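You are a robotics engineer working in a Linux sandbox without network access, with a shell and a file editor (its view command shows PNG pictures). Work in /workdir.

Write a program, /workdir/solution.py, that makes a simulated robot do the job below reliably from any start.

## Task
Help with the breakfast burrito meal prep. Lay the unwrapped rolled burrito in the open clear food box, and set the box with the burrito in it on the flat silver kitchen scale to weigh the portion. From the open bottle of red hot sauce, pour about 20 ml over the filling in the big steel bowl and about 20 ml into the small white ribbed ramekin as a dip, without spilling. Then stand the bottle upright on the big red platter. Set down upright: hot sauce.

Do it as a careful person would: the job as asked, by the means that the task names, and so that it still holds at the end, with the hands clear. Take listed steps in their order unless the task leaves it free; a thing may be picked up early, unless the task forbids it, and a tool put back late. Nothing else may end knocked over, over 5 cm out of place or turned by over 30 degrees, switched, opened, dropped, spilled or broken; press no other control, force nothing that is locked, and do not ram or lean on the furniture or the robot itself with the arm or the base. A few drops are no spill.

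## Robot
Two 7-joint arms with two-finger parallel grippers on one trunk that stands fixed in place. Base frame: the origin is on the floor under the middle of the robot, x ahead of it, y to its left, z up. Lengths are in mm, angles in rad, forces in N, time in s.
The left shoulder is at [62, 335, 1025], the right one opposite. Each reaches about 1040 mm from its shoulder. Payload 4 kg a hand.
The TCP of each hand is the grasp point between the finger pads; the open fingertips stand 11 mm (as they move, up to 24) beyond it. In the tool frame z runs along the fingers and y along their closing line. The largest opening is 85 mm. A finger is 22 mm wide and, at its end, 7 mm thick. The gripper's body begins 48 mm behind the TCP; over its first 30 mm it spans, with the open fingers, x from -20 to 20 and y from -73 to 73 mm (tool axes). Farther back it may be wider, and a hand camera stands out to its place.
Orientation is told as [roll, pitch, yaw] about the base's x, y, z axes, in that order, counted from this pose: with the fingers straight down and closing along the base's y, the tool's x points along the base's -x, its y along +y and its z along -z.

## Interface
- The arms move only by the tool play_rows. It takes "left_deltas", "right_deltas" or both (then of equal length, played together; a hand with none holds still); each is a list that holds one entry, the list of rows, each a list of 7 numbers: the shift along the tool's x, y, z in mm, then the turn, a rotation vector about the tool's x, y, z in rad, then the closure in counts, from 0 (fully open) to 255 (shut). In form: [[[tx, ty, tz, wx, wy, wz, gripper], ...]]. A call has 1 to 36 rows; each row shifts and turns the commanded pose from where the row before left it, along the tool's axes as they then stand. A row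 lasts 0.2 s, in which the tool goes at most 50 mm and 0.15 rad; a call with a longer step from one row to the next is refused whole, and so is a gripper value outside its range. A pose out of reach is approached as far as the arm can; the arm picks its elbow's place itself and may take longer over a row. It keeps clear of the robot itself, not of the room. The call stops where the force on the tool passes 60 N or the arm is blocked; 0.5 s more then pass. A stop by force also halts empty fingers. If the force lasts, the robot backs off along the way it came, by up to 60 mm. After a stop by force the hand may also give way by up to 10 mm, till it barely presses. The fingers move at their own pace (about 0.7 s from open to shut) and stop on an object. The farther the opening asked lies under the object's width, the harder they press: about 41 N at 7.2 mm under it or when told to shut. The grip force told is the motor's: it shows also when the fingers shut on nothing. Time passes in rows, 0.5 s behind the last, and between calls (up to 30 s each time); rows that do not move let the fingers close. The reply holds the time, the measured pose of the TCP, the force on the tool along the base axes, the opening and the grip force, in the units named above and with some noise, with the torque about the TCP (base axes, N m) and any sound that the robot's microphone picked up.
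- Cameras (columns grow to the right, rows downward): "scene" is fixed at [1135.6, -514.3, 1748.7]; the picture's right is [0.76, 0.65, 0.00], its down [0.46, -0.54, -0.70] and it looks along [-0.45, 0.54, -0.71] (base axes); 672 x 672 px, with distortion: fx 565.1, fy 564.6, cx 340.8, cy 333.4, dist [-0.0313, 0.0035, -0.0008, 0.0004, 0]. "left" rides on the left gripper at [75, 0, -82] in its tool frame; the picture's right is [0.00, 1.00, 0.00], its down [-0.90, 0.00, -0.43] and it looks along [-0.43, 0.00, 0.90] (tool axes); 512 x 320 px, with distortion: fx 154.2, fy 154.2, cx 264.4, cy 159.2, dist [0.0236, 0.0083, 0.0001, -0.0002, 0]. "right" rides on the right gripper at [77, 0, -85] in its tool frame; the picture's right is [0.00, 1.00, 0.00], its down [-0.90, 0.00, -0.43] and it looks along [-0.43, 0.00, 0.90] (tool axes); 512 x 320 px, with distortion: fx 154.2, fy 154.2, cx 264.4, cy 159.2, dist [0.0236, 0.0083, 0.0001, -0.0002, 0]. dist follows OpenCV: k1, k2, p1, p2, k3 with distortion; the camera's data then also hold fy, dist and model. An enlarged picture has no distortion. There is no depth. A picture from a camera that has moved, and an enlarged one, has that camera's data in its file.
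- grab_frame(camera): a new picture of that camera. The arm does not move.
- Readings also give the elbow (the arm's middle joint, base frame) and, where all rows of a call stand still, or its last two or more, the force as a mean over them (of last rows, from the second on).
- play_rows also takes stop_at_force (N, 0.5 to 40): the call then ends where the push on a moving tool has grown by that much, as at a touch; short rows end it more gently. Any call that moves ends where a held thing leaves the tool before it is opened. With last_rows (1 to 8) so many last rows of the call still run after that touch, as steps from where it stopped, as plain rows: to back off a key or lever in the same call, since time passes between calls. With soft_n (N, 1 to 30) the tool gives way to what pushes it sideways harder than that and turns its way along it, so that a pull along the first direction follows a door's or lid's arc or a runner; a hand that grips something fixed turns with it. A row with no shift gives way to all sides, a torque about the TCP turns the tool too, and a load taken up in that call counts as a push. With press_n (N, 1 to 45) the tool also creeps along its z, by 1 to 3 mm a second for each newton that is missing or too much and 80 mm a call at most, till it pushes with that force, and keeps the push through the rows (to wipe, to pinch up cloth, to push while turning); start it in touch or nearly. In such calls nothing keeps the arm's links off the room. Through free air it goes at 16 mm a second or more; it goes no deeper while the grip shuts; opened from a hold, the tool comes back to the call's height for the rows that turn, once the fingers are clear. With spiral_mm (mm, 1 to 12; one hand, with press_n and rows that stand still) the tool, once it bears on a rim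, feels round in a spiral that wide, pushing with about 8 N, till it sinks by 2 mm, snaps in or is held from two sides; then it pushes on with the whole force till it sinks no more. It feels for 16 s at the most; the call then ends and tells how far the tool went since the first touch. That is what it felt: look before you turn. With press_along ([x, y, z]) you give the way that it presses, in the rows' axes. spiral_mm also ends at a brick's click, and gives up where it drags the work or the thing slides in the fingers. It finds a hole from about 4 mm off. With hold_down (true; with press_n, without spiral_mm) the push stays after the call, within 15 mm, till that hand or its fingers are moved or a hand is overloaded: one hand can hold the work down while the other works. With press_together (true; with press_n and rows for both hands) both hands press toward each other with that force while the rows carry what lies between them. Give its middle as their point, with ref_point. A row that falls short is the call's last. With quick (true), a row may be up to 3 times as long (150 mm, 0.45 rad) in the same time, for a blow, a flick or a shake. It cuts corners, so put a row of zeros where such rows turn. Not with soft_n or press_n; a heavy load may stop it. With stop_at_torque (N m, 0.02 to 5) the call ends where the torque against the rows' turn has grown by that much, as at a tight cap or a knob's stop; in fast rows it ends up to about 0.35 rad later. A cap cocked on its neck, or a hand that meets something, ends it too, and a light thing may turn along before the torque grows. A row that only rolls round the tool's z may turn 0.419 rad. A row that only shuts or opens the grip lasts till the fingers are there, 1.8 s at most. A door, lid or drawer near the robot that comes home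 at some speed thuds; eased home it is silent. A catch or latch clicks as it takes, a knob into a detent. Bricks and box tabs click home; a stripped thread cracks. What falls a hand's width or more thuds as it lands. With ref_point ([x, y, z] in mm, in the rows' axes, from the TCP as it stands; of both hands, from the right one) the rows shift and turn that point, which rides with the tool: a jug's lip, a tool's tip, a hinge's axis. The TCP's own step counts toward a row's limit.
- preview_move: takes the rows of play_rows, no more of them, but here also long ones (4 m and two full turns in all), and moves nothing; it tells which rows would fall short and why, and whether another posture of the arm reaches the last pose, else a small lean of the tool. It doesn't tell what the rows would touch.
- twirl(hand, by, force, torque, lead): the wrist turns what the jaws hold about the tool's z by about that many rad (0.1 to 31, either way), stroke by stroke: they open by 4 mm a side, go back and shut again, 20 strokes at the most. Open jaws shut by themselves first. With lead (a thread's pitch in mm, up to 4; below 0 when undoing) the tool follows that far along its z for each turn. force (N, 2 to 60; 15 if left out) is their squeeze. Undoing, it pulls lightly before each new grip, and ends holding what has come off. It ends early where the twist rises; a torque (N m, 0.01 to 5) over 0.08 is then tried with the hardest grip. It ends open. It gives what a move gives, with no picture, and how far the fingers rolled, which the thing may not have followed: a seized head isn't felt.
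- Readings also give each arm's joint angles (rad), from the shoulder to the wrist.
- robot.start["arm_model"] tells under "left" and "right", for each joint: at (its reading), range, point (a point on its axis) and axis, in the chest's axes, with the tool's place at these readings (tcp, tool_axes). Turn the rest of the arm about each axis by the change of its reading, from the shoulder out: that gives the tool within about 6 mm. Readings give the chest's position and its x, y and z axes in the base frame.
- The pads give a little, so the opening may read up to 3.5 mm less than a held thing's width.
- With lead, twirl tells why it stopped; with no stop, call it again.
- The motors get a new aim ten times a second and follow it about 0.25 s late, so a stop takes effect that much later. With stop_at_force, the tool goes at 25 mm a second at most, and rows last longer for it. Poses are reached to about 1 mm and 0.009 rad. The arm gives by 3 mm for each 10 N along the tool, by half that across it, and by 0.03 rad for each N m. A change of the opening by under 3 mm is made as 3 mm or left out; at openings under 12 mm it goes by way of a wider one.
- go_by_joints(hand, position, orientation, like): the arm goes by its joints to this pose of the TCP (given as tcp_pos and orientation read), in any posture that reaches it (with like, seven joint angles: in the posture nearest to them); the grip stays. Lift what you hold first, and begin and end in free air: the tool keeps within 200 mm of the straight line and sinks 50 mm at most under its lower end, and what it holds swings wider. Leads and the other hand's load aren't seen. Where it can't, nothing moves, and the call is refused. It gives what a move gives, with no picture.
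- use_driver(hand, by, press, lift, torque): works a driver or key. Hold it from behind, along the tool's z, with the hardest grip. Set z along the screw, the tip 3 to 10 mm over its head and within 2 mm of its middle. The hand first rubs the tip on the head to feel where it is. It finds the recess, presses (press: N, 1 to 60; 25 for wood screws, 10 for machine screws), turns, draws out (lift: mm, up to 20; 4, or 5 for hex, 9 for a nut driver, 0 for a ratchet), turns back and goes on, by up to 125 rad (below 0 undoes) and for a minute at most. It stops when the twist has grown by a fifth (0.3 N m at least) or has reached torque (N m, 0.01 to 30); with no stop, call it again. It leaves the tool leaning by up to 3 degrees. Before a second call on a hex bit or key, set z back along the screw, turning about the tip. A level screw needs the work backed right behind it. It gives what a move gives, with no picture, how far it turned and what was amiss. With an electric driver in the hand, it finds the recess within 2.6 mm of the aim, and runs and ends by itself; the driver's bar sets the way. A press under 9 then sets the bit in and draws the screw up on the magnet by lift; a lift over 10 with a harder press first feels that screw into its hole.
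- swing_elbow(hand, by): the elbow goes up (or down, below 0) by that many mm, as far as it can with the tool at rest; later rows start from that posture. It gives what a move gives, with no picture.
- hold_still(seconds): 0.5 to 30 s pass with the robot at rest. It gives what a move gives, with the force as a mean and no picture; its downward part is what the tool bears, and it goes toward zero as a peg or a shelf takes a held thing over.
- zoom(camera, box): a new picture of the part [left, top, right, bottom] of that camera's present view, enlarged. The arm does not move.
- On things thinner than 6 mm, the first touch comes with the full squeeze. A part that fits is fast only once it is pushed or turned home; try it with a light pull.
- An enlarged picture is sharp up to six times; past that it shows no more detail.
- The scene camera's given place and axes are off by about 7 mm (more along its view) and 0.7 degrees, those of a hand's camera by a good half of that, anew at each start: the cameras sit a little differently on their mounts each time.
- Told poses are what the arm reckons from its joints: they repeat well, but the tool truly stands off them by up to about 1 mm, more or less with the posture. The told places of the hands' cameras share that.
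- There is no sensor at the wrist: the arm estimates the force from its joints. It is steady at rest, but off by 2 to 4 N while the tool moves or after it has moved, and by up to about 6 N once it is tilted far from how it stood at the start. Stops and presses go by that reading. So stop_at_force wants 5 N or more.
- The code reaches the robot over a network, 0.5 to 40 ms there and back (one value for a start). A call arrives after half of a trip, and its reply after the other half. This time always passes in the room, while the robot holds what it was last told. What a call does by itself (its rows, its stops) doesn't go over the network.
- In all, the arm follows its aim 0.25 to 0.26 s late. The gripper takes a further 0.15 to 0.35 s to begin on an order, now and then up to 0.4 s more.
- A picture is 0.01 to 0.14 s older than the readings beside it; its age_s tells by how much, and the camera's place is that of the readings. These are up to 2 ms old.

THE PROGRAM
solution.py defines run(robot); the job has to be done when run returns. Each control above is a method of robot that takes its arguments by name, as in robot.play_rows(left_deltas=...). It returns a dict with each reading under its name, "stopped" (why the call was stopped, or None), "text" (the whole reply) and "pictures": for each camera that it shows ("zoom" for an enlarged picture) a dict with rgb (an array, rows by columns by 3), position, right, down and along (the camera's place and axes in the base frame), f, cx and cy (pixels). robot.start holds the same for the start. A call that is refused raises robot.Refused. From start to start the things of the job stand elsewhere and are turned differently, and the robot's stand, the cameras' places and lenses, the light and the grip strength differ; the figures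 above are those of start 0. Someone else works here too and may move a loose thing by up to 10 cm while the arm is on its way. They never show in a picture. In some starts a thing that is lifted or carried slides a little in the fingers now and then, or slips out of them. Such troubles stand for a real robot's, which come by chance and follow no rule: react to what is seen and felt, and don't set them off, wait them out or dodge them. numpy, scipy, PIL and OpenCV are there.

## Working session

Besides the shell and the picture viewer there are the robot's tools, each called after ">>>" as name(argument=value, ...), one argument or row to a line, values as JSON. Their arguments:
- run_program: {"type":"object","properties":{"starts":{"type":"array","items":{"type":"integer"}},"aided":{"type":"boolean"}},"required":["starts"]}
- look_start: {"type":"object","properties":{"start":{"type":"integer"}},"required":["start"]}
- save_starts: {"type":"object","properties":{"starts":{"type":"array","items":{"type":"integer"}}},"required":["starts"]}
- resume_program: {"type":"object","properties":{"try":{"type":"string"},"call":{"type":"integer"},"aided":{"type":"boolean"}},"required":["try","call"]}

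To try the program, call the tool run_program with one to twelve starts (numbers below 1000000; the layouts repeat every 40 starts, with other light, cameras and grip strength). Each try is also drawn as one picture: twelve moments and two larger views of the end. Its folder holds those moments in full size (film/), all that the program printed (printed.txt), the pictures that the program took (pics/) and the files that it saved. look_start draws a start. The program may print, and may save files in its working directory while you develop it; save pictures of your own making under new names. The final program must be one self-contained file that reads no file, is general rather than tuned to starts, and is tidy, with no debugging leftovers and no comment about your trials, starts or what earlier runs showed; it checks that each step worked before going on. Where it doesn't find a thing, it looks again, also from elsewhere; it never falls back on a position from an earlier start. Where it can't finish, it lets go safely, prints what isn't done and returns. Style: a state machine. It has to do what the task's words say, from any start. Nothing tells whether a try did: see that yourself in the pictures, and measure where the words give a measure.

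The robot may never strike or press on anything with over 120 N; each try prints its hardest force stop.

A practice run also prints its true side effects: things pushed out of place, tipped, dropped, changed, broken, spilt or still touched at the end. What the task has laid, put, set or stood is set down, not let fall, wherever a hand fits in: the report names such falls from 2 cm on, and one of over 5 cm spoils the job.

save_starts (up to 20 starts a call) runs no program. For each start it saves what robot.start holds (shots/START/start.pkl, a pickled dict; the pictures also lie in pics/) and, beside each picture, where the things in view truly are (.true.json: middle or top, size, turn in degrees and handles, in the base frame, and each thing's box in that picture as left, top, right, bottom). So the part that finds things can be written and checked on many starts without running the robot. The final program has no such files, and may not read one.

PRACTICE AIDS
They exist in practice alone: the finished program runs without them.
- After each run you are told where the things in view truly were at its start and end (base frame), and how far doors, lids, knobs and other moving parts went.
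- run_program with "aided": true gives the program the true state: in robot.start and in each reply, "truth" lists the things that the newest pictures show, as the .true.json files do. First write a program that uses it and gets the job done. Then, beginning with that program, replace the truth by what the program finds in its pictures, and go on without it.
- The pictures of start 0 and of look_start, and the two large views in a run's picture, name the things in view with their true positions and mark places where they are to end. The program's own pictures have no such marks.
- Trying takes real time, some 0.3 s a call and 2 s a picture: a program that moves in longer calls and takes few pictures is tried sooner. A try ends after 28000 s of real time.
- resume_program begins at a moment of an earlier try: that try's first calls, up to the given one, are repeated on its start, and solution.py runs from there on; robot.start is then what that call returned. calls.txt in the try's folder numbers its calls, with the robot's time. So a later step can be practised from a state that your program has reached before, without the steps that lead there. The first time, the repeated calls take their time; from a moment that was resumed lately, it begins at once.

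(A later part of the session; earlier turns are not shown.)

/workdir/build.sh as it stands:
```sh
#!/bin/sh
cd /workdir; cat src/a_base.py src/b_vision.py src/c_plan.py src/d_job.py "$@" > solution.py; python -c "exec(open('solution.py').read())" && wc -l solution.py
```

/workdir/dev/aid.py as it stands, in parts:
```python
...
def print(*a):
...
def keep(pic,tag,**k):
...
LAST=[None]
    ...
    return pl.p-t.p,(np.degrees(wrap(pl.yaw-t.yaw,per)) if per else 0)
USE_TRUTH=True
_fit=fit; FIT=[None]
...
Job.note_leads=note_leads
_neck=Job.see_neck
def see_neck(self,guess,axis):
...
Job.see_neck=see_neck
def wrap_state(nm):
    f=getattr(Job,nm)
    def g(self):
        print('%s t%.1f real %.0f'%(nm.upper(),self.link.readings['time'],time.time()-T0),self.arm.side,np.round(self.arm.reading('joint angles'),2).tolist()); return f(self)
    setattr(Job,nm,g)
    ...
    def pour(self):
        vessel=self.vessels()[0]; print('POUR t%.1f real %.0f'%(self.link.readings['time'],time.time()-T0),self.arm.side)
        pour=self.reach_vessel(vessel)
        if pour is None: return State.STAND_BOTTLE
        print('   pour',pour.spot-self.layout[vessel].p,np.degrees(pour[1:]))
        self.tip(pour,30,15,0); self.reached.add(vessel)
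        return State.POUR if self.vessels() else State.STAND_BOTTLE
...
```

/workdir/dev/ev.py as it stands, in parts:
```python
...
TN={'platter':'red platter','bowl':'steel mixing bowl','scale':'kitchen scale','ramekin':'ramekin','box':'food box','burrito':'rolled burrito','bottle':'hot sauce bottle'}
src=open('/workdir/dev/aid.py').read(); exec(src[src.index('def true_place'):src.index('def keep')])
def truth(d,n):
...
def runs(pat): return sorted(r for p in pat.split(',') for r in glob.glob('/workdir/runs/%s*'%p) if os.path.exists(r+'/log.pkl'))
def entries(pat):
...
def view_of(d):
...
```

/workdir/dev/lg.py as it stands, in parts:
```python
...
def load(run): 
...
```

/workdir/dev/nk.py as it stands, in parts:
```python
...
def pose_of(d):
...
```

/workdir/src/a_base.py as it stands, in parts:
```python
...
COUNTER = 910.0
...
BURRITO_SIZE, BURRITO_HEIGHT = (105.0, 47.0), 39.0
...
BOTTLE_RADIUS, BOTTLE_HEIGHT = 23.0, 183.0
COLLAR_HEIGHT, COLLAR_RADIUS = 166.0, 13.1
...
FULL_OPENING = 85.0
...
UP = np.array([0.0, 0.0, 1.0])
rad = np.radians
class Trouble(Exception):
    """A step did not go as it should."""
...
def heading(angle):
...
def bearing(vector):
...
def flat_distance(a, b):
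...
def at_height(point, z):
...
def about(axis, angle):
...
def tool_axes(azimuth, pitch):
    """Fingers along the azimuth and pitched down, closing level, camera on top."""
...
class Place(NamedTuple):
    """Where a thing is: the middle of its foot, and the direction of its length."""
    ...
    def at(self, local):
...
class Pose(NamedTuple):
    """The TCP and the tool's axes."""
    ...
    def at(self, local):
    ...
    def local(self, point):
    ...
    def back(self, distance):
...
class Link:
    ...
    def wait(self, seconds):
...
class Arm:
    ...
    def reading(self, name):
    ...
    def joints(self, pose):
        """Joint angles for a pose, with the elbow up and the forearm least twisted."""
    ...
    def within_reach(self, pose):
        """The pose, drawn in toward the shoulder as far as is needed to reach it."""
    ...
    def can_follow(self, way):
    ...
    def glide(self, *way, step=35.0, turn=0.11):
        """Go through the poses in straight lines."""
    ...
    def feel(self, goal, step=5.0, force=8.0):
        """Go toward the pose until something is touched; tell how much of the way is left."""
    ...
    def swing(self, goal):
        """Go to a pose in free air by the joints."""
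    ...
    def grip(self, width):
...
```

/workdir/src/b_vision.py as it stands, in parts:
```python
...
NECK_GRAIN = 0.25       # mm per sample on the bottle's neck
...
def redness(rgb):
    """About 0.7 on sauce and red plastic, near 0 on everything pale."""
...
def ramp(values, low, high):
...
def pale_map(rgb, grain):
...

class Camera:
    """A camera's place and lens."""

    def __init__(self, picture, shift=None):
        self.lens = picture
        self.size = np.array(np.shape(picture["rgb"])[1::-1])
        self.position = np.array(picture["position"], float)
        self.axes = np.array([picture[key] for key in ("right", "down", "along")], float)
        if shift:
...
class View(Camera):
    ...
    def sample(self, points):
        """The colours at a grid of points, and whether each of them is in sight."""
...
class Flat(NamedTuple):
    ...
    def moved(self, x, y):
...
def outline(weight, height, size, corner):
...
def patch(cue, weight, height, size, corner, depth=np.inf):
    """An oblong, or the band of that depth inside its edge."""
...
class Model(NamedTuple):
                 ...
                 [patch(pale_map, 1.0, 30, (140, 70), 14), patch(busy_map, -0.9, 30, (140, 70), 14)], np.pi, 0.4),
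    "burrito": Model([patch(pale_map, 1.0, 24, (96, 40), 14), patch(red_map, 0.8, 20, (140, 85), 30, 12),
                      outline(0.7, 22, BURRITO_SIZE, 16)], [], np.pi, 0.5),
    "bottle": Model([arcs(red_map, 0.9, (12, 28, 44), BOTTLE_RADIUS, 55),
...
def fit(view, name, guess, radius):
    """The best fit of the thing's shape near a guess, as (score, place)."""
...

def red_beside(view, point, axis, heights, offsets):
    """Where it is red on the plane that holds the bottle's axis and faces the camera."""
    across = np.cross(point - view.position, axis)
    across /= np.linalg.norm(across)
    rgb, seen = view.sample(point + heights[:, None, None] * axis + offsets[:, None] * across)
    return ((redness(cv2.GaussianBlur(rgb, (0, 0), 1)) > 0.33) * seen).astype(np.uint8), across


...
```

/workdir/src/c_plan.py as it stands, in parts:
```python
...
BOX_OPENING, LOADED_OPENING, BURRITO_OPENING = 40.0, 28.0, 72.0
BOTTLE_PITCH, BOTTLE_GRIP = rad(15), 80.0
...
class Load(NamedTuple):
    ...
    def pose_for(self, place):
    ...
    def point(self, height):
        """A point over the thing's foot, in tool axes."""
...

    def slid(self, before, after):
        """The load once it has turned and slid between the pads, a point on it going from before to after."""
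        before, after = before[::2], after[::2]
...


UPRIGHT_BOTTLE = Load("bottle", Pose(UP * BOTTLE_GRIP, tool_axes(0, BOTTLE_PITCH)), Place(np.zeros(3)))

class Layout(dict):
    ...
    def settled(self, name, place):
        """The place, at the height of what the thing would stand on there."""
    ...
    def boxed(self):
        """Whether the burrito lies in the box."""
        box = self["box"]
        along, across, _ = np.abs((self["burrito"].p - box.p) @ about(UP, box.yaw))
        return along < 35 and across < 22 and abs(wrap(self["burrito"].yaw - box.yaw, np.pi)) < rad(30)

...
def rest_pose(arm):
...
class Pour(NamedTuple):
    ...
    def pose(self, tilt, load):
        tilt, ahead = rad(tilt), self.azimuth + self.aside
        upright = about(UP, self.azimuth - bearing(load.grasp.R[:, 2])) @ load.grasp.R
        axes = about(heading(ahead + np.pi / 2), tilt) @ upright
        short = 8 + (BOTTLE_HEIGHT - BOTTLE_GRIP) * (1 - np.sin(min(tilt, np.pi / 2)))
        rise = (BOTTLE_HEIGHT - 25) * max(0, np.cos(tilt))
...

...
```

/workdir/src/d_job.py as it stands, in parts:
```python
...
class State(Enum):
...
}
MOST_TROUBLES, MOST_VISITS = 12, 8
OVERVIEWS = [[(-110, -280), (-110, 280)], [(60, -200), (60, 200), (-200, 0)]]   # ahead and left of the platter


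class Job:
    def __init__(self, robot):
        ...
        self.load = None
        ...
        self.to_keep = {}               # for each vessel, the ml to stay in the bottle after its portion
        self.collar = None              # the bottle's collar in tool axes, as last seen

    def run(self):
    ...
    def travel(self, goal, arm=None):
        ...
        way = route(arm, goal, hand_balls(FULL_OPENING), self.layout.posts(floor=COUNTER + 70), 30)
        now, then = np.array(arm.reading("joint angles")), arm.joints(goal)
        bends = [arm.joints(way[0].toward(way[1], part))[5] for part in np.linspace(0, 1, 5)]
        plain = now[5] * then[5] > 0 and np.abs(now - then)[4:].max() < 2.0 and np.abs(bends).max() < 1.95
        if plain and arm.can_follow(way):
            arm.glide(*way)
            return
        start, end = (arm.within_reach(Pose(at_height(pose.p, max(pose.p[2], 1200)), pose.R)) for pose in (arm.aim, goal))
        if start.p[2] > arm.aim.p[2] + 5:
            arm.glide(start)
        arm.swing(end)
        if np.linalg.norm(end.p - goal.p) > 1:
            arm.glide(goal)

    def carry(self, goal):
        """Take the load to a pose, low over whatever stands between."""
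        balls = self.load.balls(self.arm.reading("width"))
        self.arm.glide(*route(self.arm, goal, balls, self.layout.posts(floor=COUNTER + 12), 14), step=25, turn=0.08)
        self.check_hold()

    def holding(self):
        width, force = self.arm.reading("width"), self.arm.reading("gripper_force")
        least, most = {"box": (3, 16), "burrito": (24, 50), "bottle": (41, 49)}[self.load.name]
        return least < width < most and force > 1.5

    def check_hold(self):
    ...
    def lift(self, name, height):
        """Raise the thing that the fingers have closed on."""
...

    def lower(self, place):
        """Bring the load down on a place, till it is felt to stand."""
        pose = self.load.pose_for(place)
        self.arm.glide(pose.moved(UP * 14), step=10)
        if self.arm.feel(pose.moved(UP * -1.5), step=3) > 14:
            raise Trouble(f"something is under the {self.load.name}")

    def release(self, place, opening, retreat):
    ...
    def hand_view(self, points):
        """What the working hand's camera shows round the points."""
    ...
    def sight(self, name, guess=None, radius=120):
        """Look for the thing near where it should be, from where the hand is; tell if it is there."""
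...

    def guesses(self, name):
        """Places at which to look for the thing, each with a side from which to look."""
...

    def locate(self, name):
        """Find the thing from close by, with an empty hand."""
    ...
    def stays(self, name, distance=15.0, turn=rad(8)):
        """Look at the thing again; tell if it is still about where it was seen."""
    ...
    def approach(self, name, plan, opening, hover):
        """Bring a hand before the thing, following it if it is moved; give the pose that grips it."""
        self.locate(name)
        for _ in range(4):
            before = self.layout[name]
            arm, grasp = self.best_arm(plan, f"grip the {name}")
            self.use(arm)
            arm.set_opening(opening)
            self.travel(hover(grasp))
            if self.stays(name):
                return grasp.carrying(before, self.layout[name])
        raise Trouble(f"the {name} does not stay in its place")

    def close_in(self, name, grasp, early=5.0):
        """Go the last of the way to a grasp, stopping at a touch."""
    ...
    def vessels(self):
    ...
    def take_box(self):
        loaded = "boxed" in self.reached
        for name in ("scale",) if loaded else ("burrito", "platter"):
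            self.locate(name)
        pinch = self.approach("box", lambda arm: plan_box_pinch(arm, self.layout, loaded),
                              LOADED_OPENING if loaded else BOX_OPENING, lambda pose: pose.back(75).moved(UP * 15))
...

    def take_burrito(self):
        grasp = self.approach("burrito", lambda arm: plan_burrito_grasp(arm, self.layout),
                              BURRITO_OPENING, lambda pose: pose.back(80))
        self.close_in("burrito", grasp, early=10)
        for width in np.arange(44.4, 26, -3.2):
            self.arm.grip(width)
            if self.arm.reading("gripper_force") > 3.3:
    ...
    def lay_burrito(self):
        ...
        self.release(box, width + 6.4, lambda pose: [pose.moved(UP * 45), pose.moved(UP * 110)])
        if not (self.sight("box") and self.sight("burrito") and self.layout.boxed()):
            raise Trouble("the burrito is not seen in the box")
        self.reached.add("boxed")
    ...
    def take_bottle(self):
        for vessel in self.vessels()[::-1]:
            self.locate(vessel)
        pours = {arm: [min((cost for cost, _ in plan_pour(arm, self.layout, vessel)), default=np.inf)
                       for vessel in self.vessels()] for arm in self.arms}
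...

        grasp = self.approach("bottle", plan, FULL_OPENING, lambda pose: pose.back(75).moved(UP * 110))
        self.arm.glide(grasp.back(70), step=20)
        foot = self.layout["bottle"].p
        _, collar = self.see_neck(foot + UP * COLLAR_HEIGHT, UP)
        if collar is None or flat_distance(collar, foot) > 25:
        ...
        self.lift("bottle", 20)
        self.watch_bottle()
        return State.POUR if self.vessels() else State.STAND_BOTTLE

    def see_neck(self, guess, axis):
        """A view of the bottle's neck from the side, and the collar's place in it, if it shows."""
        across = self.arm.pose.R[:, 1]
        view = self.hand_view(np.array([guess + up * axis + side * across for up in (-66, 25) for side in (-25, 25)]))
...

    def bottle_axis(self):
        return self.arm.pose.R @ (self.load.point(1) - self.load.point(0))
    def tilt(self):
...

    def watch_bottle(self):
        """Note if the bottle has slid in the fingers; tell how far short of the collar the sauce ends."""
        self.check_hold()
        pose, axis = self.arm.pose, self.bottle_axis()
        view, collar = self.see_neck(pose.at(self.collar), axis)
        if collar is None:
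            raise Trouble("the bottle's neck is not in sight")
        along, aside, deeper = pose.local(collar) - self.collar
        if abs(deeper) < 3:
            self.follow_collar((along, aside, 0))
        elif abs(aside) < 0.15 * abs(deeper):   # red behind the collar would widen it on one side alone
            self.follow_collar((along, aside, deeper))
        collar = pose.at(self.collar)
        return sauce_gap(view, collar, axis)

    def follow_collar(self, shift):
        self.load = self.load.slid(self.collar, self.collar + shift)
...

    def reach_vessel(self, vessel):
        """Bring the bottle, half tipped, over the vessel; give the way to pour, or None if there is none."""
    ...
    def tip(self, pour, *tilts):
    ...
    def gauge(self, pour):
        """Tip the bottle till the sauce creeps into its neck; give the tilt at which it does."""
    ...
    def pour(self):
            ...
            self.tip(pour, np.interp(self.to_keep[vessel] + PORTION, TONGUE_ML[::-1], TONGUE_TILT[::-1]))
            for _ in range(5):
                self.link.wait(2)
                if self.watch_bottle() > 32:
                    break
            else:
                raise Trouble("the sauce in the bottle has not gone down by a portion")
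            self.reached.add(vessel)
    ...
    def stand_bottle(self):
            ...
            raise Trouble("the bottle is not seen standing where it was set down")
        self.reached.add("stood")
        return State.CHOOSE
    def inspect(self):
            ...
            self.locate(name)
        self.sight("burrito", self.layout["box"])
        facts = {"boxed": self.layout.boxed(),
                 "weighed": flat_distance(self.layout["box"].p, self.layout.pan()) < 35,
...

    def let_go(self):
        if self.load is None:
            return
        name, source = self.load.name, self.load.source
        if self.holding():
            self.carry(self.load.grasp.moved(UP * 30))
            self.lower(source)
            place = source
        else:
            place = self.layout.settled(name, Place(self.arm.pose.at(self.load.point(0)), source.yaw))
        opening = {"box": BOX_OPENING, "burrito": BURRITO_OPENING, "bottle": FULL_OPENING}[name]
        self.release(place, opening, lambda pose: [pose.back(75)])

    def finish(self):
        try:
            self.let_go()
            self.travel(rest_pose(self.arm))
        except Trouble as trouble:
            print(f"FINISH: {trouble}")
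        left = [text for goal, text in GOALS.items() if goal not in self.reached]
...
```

```bash
cd /workdir; python - <<'E'
def rep(a,b,n=1):
    global s
    assert s.count(a)==n,(s.count(a),a); s=s.replace(a,b)
p='src/b_vision.py'; s=open(p).read()
i=s.index('def red_beside')
s=s[:i]+'''class Neck:
    """The neck of the bottle in the hand, seen from the side."""

    def __init__(self, view, collar, axis):
        self.view, self.axis = view, axis
        self.across = np.cross(collar - view.position, axis)
        self.across /= np.linalg.norm(self.across)
        angles, heights = rad(np.arange(-50, 51, 4))[:, None], np.arange(-45, 24, NECK_GRAIN)
        arc = COLLAR_RADIUS * (np.sin(angles) * self.across + np.cos(angles) * np.cross(self.across, axis))
        profile = self.red(collar + heights[:, None, None] * axis + arc).mean(axis=1)
        lags = np.abs(np.arange(-9, 9.1, NECK_GRAIN))
        inside, outside = lags < 2.4, lags > 5
        band = np.convolve(profile, inside / inside.sum() - outside / outside.sum(), "same")
        best = np.argmax(band - np.abs(heights) / 150)
        self.found, self.slide = band[best] > 0.3, heights[best]
        self.collar = collar + self.slide * axis

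    def red(self, points):
        rgb, seen = self.view.sample(points)
        return ((redness(cv2.GaussianBlur(rgb, (0, 0), 1)) > 0.33) * seen).astype(np.uint8)

    def sauce_gap(self):
        """How far short of the collar the sauce in the tipped bottle ends."""
        depths, offsets = np.arange(10, 60, NECK_GRAIN), np.arange(-25, 25, NECK_GRAIN)
        glass = np.abs(offsets) < np.interp(depths, (30, 64), (11, BOTTLE_RADIUS))[:, None]
        red = self.red(self.collar - depths[:, None, None] * self.axis + offsets[:, None] * self.across) * glass
        _, labels = cv2.connectedComponents(red)
        sauce = np.isin(labels, np.setdiff1d(labels[depths > 52], 0))
        return depths[sauce.sum(axis=1) * NECK_GRAIN > 0.7].min(initial=depths[-1])
'''
rep('''class Camera:''','''def tortilla_map(rgb, grain):
    """Pale, and yellower than what is round it."""
    yellowness = np.clip((rgb[..., 1] - rgb[..., 2]) / (rgb[..., 1] + 10), -0.1, 0.2)
    return pale_map(rgb, grain) * ramp(yellowness - cv2.blur(yellowness, (int(120 / grain),) * 2), 0.005, 0.03)


class Camera:''')
rep('''    "burrito": Model([patch(pale_map, 1.0, 24, (96, 40), 14), patch(red_map, 0.8, 20, (140, 85), 30, 12),
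                      outline(0.7, 22, BURRITO_SIZE, 16)], [], np.pi, 0.5),''','''    "burrito": Model([patch(tortilla_map, 1.0, 24, (96, 40), 14), patch(tortilla_map, -0.8, 20, (135, 80), 30, 10),
                      outline(0.7, 22, BURRITO_SIZE, 16)], [patch(red_map, 0.6, 20, (140, 85), 30, 12)], np.pi, 0.4),''')
open(p,'w').write(s)

p='src/c_plan.py'; s=open(p).read()
i=s.index('    def slid'); j=s.index('UPRIGHT_BOTTLE =')
s=s[:i]+'''    def slid(self, rise):
        """The load once it has slid up between the pads by that much."""
        return self._replace(grasp=self.grasp.moved(-rise * UP))


'''+s[j:]
rep('''        upright = about(UP, self.azimuth - bearing(load.grasp.R[:, 2])) @ load.grasp.R
        axes = about(heading(ahead + np.pi / 2), tilt) @ upright
''','''        axes = about(heading(ahead + np.pi / 2), tilt) @ tool_axes(self.azimuth, BOTTLE_PITCH)
''')
rep('''        box = self["box"]
''','''        box = self["box"]
''')
open(p,'w').write(s)

p='src/d_job.py'; s=open(p).read()
rep('''        self.collar = None              # the bottle's collar in tool axes, as last seen
''','')
i=s.index('        now, then = np.array'); j=s.index('    def carry')
s=s[:i]+'''        now, then = np.array(arm.reading("joint angles")), arm.joints(goal)
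        plain = now[5] * then[5] > 0 and abs(now[6] - then[6]) < 2.8
        if plain and arm.can_follow(way):
            arm.glide(*way)
            return
        start, end = (arm.within_reach(Pose(at_height(pose.p, max(pose.p[2], FREE_AIR)), pose.R))
                      for pose in (arm.aim, goal))
        if start.p[2] > arm.aim.p[2] + 5:
            arm.glide(start)
        try:
            arm.swing(end)
        except Trouble:
            arm.swing(rest_pose(arm))
            arm.swing(end)
        if np.linalg.norm(end.p - goal.p) > 1:
            arm.glide(goal)

'''+s[j:]
rep('MOST_TROUBLES, MOST_VISITS = 12, 8\n','MOST_TROUBLES, MOST_VISITS = 12, 8\nFREE_AIR = COUNTER + 290\n')
rep('"bottle": (41, 49)}','"bottle": (15, 49)}')
rep('''        grasp = self.approach("bottle", plan, FULL_OPENING, lambda pose: pose.back(75).moved(UP * 110))
''','''        grasp = self.approach("bottle", plan, FULL_OPENING, lambda pose: pose.back(75).moved(UP * 110))
''')
i=s.index('        foot = self.layout["bottle"].p\n'); j=s.index('    def bottle_axis')
s=s[:i]+'''        if not self.stays("bottle", 20):
            raise Trouble("the bottle is no longer before the fingers")
        self.layout["bottle"] = source
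        self.close_in("bottle", grasp)
        self.arm.grip(0)
        self.reached.discard("stood")
        self.lift("bottle", 20)
        self.watch_bottle()
        return State.POUR if self.vessels() else State.STAND_BOTTLE

'''+s[j:]
rep('''        self.arm.glide(grasp.back(70), step=20)
''','''        source = self.layout["bottle"]
        self.arm.glide(grasp.back(70), step=20)
''')
i=s.index('    def watch_bottle'); j=s.index('    def reach_vessel')
s=s[:i]+'''    def watch_bottle(self):
        """See that the bottle still sits well in the fingers; tell how far short of the collar the sauce ends."""
        self.check_hold()
        pose, axis = self.arm.pose, self.bottle_axis()
        collar = pose.at(self.load.point(COLLAR_HEIGHT))
        corners = [collar + up * axis + aside * pose.R[:, 1] for up in (-66, 25) for aside in (-25, 25)]
        neck = Neck(self.hand_view(np.array(corners)), collar, axis)
        if not neck.found:
            raise Trouble("the bottle's neck is not in sight")
        if abs(neck.slide) > 3:
            self.load = self.load.slid(neck.slide)
        if abs(self.load.grasp.p[2] - self.load.source.p[2] - BOTTLE_GRIP) > 13:
            raise Trouble("the bottle has slid in the fingers")
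        return neck.sauce_gap()

'''+s[j:]
rep('''        for _ in range(4):
            for _ in range(3):
                if abs(self.tilt() - tilt) > 0.15:
                    asked += np.clip(0.8 * (tilt - self.tilt()), -0.5, 0.5)
                    self.tip(pour, asked)
            self.link.wait(2)
            self.watch_bottle()
''','''        for _ in range(5):
            if abs(self.tilt() - tilt) > 0.15:
                asked += np.clip(0.8 * (tilt - self.tilt()), -0.6, 0.6)
                self.tip(pour, asked)
        self.link.wait(9)
''')
i=s.index('        self.watch_bottle()\n        self.lower(place)'); j=s.index('        self.reached.add("stood")')
s=s[:i]+'''        self.watch_bottle()
        self.lower(place)
        self.release(Place(foot), FULL_OPENING, lambda pose: [pose.back(75), pose.back(75).moved(UP * 110)])
        if not self.stays("bottle", 40):
            raise Trouble("the bottle does not stand where it was set down")
'''+s[j:]
rep('''    def lower(self, place):
        """Bring the load down on a place, till it is felt to stand."""
        pose = self.load.pose_for(place)
        self.arm.glide(pose.moved(UP * 14), step=10)
        if self.arm.feel(pose.moved(UP * -1.5), step=3) > 14:
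            raise Trouble(f"something is under the {self.load.name}")
''','''    def lower(self, place, slack=14.0):
        """Bring the load down on a place, till it is felt to stand; it may hang lower than thought by the slack."""
        pose = self.load.pose_for(place)
        self.arm.glide(pose.moved(UP * slack), step=10)
        if self.arm.feel(pose.moved(UP * -1.5), step=3) > slack + 2:
            raise Trouble(f"something is under the {self.load.name}")
''')
i=s.index('    def let_go'); j=s.index('    def finish')
s=s[:i]+'''    def let_go(self):
        """Put the load back where it was taken from, or draw away from where it has slipped to."""
        if self.load is None:
            return
        name, place = self.load.name, self.load.source
        if self.holding():
            slack = {"box": 25, "burrito": 15, "bottle": 95}[name]
            self.carry(self.load.grasp.moved(UP * (slack + 10)))
            self.lower(place, slack)
            opening = BURRITO_OPENING
        else:
            place = self.layout.settled(name, Place(self.arm.pose.at(self.load.point(0)), place.yaw))
            opening = BURRITO_SIZE[1]
        self.release(place, {"box": LOADED_OPENING, "burrito": opening, "bottle": FULL_OPENING}[name],
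                     lambda pose: [pose.back(75)])
        if name == "box" and "burrito" not in self.layout:
            self.layout["burrito"] = place

'''+s[j:]
rep('''    def take_burrito(self):
''','''    def take_burrito(self):
        self.locate("burrito")
        if self.layout.boxed():
            self.reached.add("boxed")
            return State.CHOOSE
''')
rep('''        self.locate(name)
        for _ in range(4):
            before = self.layout[name]
            arm, grasp''','''        for _ in range(4):
            before = self.layout[name]
            arm, grasp''')
rep('''        for name in ("scale",) if loaded else ("burrito", "platter"):
            self.locate(name)
''','''        for name in ("scale", "box") if loaded else ("burrito", "platter", "box"):
            self.locate(name)
        if loaded and not self.burrito_in_box():
            self.reached.discard("boxed")
            raise Trouble("the burrito is not in the box")
''')
rep('''        if not (self.sight("box") and self.sight("burrito") and self.layout.boxed()):
''','''        if not (self.sight("box") and self.burrito_in_box()):
''')
rep('''        for vessel in self.vessels()[::-1]:
            self.locate(vessel)
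''','''        for name in (*self.vessels()[::-1], "bottle"):
            self.locate(name)
''')
rep('''        self.sight("burrito", self.layout["box"])
        facts = {"boxed": self.layout.boxed(),''','''        facts = {"boxed": self.burrito_in_box(),''')
rep('''    def guesses(self''','''    def burrito_in_box(self):
        return self.sight("burrito", self.layout["box"], 30) and self.layout.boxed()

    def guesses(self''')
open(p,'w').write(s)

p='dev/aid.py'; s=open(p).read()
i=s.index('_neck=Job.see_neck'); j=s.index('def wrap_state')
s=s[:i]+'''_Neck=Neck
def Neck(view,collar,axis):
    n=_Neck(view,collar,axis); j=JOB[0]; keep(LAST[0],'neck',guess=collar,axis=axis); p=j.arm.pose; t=TRUTH.get('hot sauce bottle')
    print('   neck t%.1f tilt %.2f'%(j.link.readings['time'],j.tilt()),n.found,'slide %.1f gap %.1f'%(n.slide,n.sauce_gap()),'w',j.arm.reading('width'),('true %s tilt %s'%(p.local(np.array(t['centre'])+axis*74.5),t['tilt']) if t else ''))
    return n
'''+s[j:]
rep("        self.tip(pour,30,15,0); self.reached.add(vessel)","""        try: print('GAUGE',vessel,round(self.gauge(pour),2))
        except Trouble as t: print('GAUGE',vessel,t)
        self.tip(pour,75,60,45,30,15,0); self.reached.add(vessel)""")
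rep("USE_TRUTH=True","USE_TRUTH=False")
open(p,'w').write(s)
E
./build.sh dev/aid.py; cd dev; cat > nk2.py <<'E'
from ev import *
for r in runs(sys.argv[1]):
    o=[]
    for d in entries(os.path.basename(r)):
        if d['tag']=='neck' and d['load'] and d['run']==os.path.basename(r):
            P=pose_of(d); c=P.at([83.1,0,-22.3]); n=Neck(view_of(d),c,d['axis']); t=np.array(d['truth']['hot sauce bottle']['centre'])+74.5*d['axis']
            o.append('%s%.0f/%.0f:%.0f'%('' if n.found else '!',n.slide,(t-c)@d['axis'],n.sauce_gap()))
    print(r[-8:],' '.join(o))
E
python nk2.py 014,015; cat > sg.py <<'E'
from ev import *
E={}
for d in entries(sys.argv[1]):
    if d['tag']!='sight' or d['name'] not in sys.argv[2].split(',') or d['load']=='burrito': continue
    n=d['name']; t=truth(d,n); g=Place(at_height(t.p+[20,-15,0],d['guess'][0][2]),t.yaw+.3); v=view_of(d)
    if n=='bottle': g=Place(at_height(g.p,t.p[2]))
    sc,pl=fit(v,n,g,120); E.setdefault(n,[]).append('%.2f:%d'%(sc,flat_distance(pl.p,t.p)))
for n,A in E.items(): print(n,' '.join(sorted(A)))
E
python sg.py 014,015 burrito,bottle
```

```text
1513 solution.py
4_start4 -1/-1:60 -3/-4:60 -3/-3:52 -2/-3:50 -3/-3:44 -3/-3:43 -2/-2:40 -2/-3:38 -3/-3:35 -2/-3:33 -3/-3:32 -2/-3:29 -2/-3:26 -3/-3:19 -3/-3:10 -3/-3:37 -3/-3:50 -3/-3:52 -2/-3:50 -3/-3:42 -2/-2:42 -3/-3:41 -3/-2:41 -3/-3:41 -2/-2:40 -3/-3:40 -3/-3:37 -3/-3:35 -3/-3:29 -3/-3:20 -3/-3:10 -3/-3:39 -1/-4:39
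5_start0 -16/-20:60 -17/-20:42 -16/-19:42 -20/-14:60
5_start1 0/-0:54 0/1:56 -0/-2:30 0/-3:38
_start12 0/0:54 -0/0:58 -0/-0:50 -3/-3:39
_start17 
5_start2 
5_start6 2/1:51 0/0:52 2/-0:26 -2/-2:28 -2/-2:55 -4/-2:36
burrito 0.72:4 0.72:7 0.73:4 0.73:9 0.74:10 0.74:4 0.74:5 0.74:6 0.74:9 0.76:4 0.76:5 0.78:5 0.78:6 0.79:5 0.80:6 0.81:3 0.81:5 0.82:3 0.82:3 0.82:3 0.82:4 0.82:5 0.82:5 0.82:5 0.82:6 0.83:3 0.83:6 0.85:4 0.85:6 0.86:2 0.86:2 0.86:3 0.87:3 0.87:3
bottle 0.12:3 0.12:3 0.12:3 0.13:2 0.13:3 0.13:4 0.14:3 0.15:3 0.16:1 0.16:1 0.17:3 0.17:3 0.18:3 0.18:4 0.18:7 0.18:8 0.19:3 0.21:1 0.21:1 0.21:4 0.22:2 0.22:5 0.27:1 0.27:5 0.30:0 0.30:2 0.31:1 0.40:4
```

```bash
cd /workdir && ls && cat build.sh && wc -l src/*.py dev/aid.py && cat src/a_base.py
```

```text
build.sh
dev
log.txt
pics
runs
shots
solution.py
src
start0
tmp
v
#!/bin/sh
cd /workdir; cat src/a_base.py src/b_vision.py src/c_plan.py src/d_job.py "$@" > solution.py; python -c "exec(open('solution.py').read())" && wc -l solution.py
  290 src/a_base.py
  348 src/b_vision.py
  262 src/c_plan.py
  513 src/d_job.py
  100 dev/aid.py
 1513 total
"""Burrito meal prep: box the burrito, weigh it, pour two portions of hot sauce.

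Lengths are in mm and in the base frame. Angles are in rad, except the bottle's
tilt while pouring, which is in degrees.
"""
from collections import Counter
from enum import Enum, auto
from itertools import product
from typing import NamedTuple

import cv2
import numpy as np
from scipy.spatial.transform import Rotation

# ------------------------------------------------------------------ the things

COUNTER = 910.0
PLATTER_SIZE, PLATTER_FLOOR, PLATTER_RIM = (403.0, 380.0), 914.0, 934.0
PLATTER_FLAT = 135.0                    # radius of its level middle
SCALE_SIZE, PAN = (220.0, 170.0), 928.0
PAN_OFFSET = 18.0                       # from the scale's middle, away from its display
BOX_RIM, BOX_FLOOR, BOX_HEIGHT = (162.0, 90.0), (130.0, 58.0), 61.0
BOX_DRAFT = np.radians(7)
BURRITO_SIZE, BURRITO_HEIGHT = (105.0, 47.0), 39.0
BOWL_RADIUS, BOWL_RIM, FILLING = 157.0, 1015.0, 985.0
SPOON_REACH, SPOON_TOP = 215.0, 1045.0  # how far its handle stands out of the bowl
RAMEKIN_RADIUS, RAMEKIN_HEIGHT = 45.0, 46.0
BOTTLE_RADIUS, BOTTLE_HEIGHT = 23.0, 183.0
COLLAR_HEIGHT, COLLAR_RADIUS = 166.0, 13.1
NAMES = ("platter", "bowl", "scale", "ramekin", "burrito", "bottle", "box")

# The bottle's content in ml: what it keeps back at a tilt, and what it holds
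# when the sauce creeps to within TONGUE_GAP of the collar at a tilt.
KEPT_TILT = (80.0, 86.0, 89.3, 92.6, 95.0, 97.0, 99.2, 100.2, 104.0, 112.0)
KEPT_ML = (134.0, 92.0, 67.0, 41.8, 26.0, 17.5, 11.3, 8.9, 4.0, 0.0)
TONGUE_TILT = (76.0, 84.0, 87.9, 88.8, 91.9, 95.1, 102.0)
TONGUE_ML = (140.0, 94.0, 67.0, 60.8, 41.8, 26.0, 6.0)
TONGUE_GAP = 20.0
PORTION = 20.0

# ------------------------------------------------------------------- the robot

SIDES = {"left": 1, "right": -1}
UPPER_ARM, FOREARM, WRIST_TO_TCP = 420.8, 314.4, 309.5
FULL_OPENING = 85.0
FINGERS_DOWN = np.diag([-1.0, 1.0, -1.0])
CAMERA_MOUNT = np.array([76.0, 0.0, -83.0])
# Balls (x, y, z, radius) in tool axes that fill the hand behind its fingers.
HAND_BALLS = np.array([
    [0, 53, -60, 20], [0, -53, -60, 20], [0, 0, -95, 38], [0, 0, -160, 46], [0, 0, -235, 46],
    [0, 0, -310, 50], [-38, 0, -105, 27], [80, 0, -100, 24], [55, 0, -150, 30]], float)

UP = np.array([0.0, 0.0, 1.0])
rad = np.radians


class Trouble(Exception):
    """A step did not go as it should."""


# -------------------------------------------------------------------- geometry

def heading(angle):
    return np.array([np.cos(angle), np.sin(angle), 0.0])


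def bearing(vector):
    return np.arctan2(vector[1], vector[0])


def flat_distance(a, b):
    return np.hypot(a[0] - b[0], a[1] - b[1])


def at_height(point, z):
    return np.array([point[0], point[1], z])


def wrap(angle, period=2 * np.pi):
    return (angle + period / 2) % period - period / 2


def about(axis, angle):
    return cv2.Rodrigues(np.asarray(axis, float) * angle)[0]


def turn_between(a, b):
    """The rotation vector, in the axes a, that leads to the axes b."""
    return Rotation.from_matrix(a.T @ b).as_rotvec()


def tool_axes(azimuth, pitch):
    """Fingers along the azimuth and pitched down, closing level, camera on top."""
    z = heading(azimuth) * np.cos(pitch) - UP * np.sin(pitch)
    y = heading(azimuth - np.pi / 2)
    return np.column_stack([np.cross(y, z), y, z])


def oblong(size, corner, spacing):
    """Points round a rectangle with rounded corners, and the outward normals there."""
    angles = np.concatenate([np.linspace(k, k + 1, 24) for k in range(4)]) * np.pi / 2
    quarters = np.repeat([[1, 1], [-1, 1], [-1, -1], [1, -1]], 24, axis=0)
    ring = quarters * (np.array(size) / 2 - corner) + corner * np.c_[np.cos(angles), np.sin(angles)]
    ring, angles = np.vstack([ring, ring[:1]]), np.append(angles, 2 * np.pi)
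    run = np.append(0, np.cumsum(np.linalg.norm(np.diff(ring, axis=0), axis=1)))
    stops = np.linspace(0, run[-1], int(run[-1] / spacing), endpoint=False)
    x, y, normal = (np.interp(stops, run, values) for values in (ring[:, 0], ring[:, 1], angles))
    return np.c_[x, y, 0 * x], np.c_[np.cos(normal), np.sin(normal), 0 * x]


class Place(NamedTuple):
    """Where a thing is: the middle of its foot, and the direction of its length."""
    p: np.ndarray
    yaw: float = 0.0

    def at(self, local):
        return self.p + np.asarray(local, float) @ about(UP, self.yaw).T


class Pose(NamedTuple):
    """The TCP and the tool's axes."""
    p: np.ndarray
    R: np.ndarray

    def at(self, local):
        return self.p + np.asarray(local, float) @ self.R.T

    def local(self, point):
        return (point - self.p) @ self.R

    def moved(self, shift):
        return Pose(self.p + shift, self.R)

    def back(self, distance):
        return self.moved(-distance * self.R[:, 2])

    def toward(self, other, part):
        return Pose(self.p + part * (other.p - self.p),
                    self.R @ about(turn_between(self.R, other.R), part))

    def carrying(self, source, goal):
        """The pose that brings a thing, gripped like this at source, to goal."""
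        turn = about(UP, goal.yaw - source.yaw)
        return Pose(goal.p + turn @ (self.p - source.p), turn @ self.R)


# -------------------------------------------------------------------- the arms

class Link:
    """The robot, with its latest readings."""

    def __init__(self, robot):
        self.robot = robot
        self.readings = robot.start

    def act(self, control, **arguments):
        try:
            self.readings = getattr(self.robot, control)(**arguments)
        except self.robot.Refused as refusal:
            raise Trouble(f"a move was refused: {refusal}") from None
        return self.readings["stopped"]

    def wait(self, seconds):
        self.act("hold_still", seconds=seconds)

    def picture(self, camera, box=None):
        if box is None:
            return self.robot.grab_frame(camera=camera)["pictures"][camera]
        return self.robot.zoom(camera=camera, box=[int(edge) for edge in box])["pictures"]["zoom"]


class Arm:
    """One arm: what it can reach, and how it is moved."""

    def __init__(self, link, side):
        self.link, self.side, self.sign = link, side, SIDES[side]
        self.shoulder = np.array([60.0, 330.0 * self.sign, 1025.0])
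        self.aim = self.pose            # rows count from the commanded pose
        self.closure = 0

    def reading(self, name):
        return self.link.readings[f"{self.side}_{name}"]

    @property
    def pose(self):
        turn = Rotation.from_euler("xyz", self.reading("orientation")).as_matrix()
        return Pose(np.array(self.reading("tcp_pos"), float), turn @ FINGERS_DOWN)

    def azimuth_of(self, point):
        return bearing(point - self.shoulder)

    def stretch(self, pose):
        return np.linalg.norm(pose.back(WRIST_TO_TCP).p - self.shoulder)

    def joints(self, pose):
        """Joint angles for a pose, with the elbow up and the forearm least twisted."""
        wrist = pose.back(WRIST_TO_TCP).p - self.shoulder
        cosine = (wrist @ wrist - UPPER_ARM ** 2 - FOREARM ** 2) / (2 * UPPER_ARM * FOREARM)
        elbow = np.arccos(np.clip(cosine, -1, 1))
        lift = (np.arctan2(np.hypot(*wrist[:2]), wrist[2])
                - np.arctan2(FOREARM * np.sin(elbow), UPPER_ARM + FOREARM * np.cos(elbow)))
        rest = (about(UP, bearing(wrist)) @ about([0, 1, 0], lift + elbow)).T @ pose.R @ about(UP, np.pi)
        twist = wrap(np.arctan2(rest[1, 2], rest[0, 2]), np.pi)
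        rest = about(UP, -twist) @ rest
        bend, roll = np.arctan2(rest[0, 2], rest[2, 2]), np.arctan2(rest[1, 0], rest[1, 1])
        return np.array([-self.sign * bearing(wrist), lift, 0.0, elbow,
                         self.sign * twist, bend, self.sign * roll])

    def strain(self, pose):
        """Near 0 for an easy pose, about 1 for a hard one, infinite out of reach."""
        stretch = self.stretch(pose)
        if not 270 < stretch < 725:
            return np.inf
        bend, roll = np.abs(self.joints(pose)[5:])
        if bend > 1.95 or roll > 2.8:
            return np.inf
        return (max(0, stretch - 640) / 70) ** 2 + (max(0, bend - 1.6) / 0.3) ** 2

    def within_reach(self, pose):
        """The pose, drawn in toward the shoulder as far as is needed to reach it."""
        wrist = pose.back(WRIST_TO_TCP).p - self.shoulder
        excess = np.hypot(*wrist[:2]) - np.sqrt(max(0, 726 ** 2 - wrist[2] ** 2))
        return pose.moved(-max(0, excess) * heading(bearing(wrist)))

    def row(self, a, b):
        return [*map(float, a.local(b.p)), *map(float, turn_between(a.R, b.R)), self.closure]

    def rows(self, way, step, turn):
        """Rows from the commanded pose through the poses of the way, eased at both ends."""
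        way = [self.aim, *way]
        spans = [max(np.linalg.norm(b.p - a.p) / step, np.linalg.norm(turn_between(a.R, b.R)) / turn, 1e-6)
                 for a, b in zip(way, way[1:])]
        marks = np.append(0, np.cumsum(spans))
        count = 1 if marks[-1] < 0.5 else int(np.ceil(marks[-1])) + 2
        pace = np.minimum(3, np.minimum(np.arange(1, count + 1), np.arange(count, 0, -1)))
        poses = [way[0]]
        for index in np.interp(np.cumsum(pace) / pace.sum() * marks[-1], marks, range(len(way))):
            leg = min(int(index), len(spans) - 1)
            poses.append(way[leg].toward(way[leg + 1], index - leg))
        return [self.row(a, b) for a, b in zip(poses, poses[1:])]

    def can_follow(self, way):
        way = [self.aim, *way]
        rows = [self.row(a, b) for a, b in zip(way, way[1:])]
        try:
            reply = self.link.robot.preview_move(**{f"{self.side}_deltas": [rows]})
        except self.link.robot.Refused:
            return False
        return "fall short" not in reply["text"]

    def play(self, rows, **options):
        for first in range(0, len(rows), 36):
            stopped = self.link.act("play_rows", **{f"{self.side}_deltas": [rows[first:first + 36]]}, **options)
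            if stopped:
                self.aim = self.pose
                return stopped
        return None

    def glide(self, *way, step=35.0, turn=0.11):
        """Go through the poses in straight lines."""
        rows, self.aim = self.rows(way, step, turn), way[-1]
        stopped = self.play(rows)
        if stopped:
            raise Trouble(f"the {self.side} arm stopped: {stopped}")
        if np.linalg.norm(self.pose.p - self.aim.p) > 8:
            self.aim = self.pose
            raise Trouble(f"the {self.side} arm fell short of its aim")

    def feel(self, goal, step=5.0, force=8.0):
        """Go toward the pose until something is touched; tell how much of the way is left."""
        rows, self.aim = self.rows([goal], step, 0.05), goal
        self.play(rows, stop_at_force=force)
        return np.linalg.norm(self.pose.p - goal.p)

    def swing(self, goal):
        """Go to a pose in free air by the joints."""
        self.link.act("go_by_joints", hand=self.side, position=goal.p.tolist(),
                      orientation=Rotation.from_matrix(goal.R @ FINGERS_DOWN).as_euler("xyz").tolist(),
                      like=self.joints(goal).tolist())
        self.aim = self.pose
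        if self.link.readings["stopped"]:
            raise Trouble(f"the {self.side} arm stopped: {self.link.readings['stopped']}")

    def set_opening(self, width):
        """Ask for an opening; the fingers take it with the next rows."""
        self.closure = int(round(255 * (1 - width / FULL_OPENING)))

    def grip(self, width):
        self.set_opening(width)
        self.play([[0, 0, 0, 0, 0, 0, self.closure]])
```

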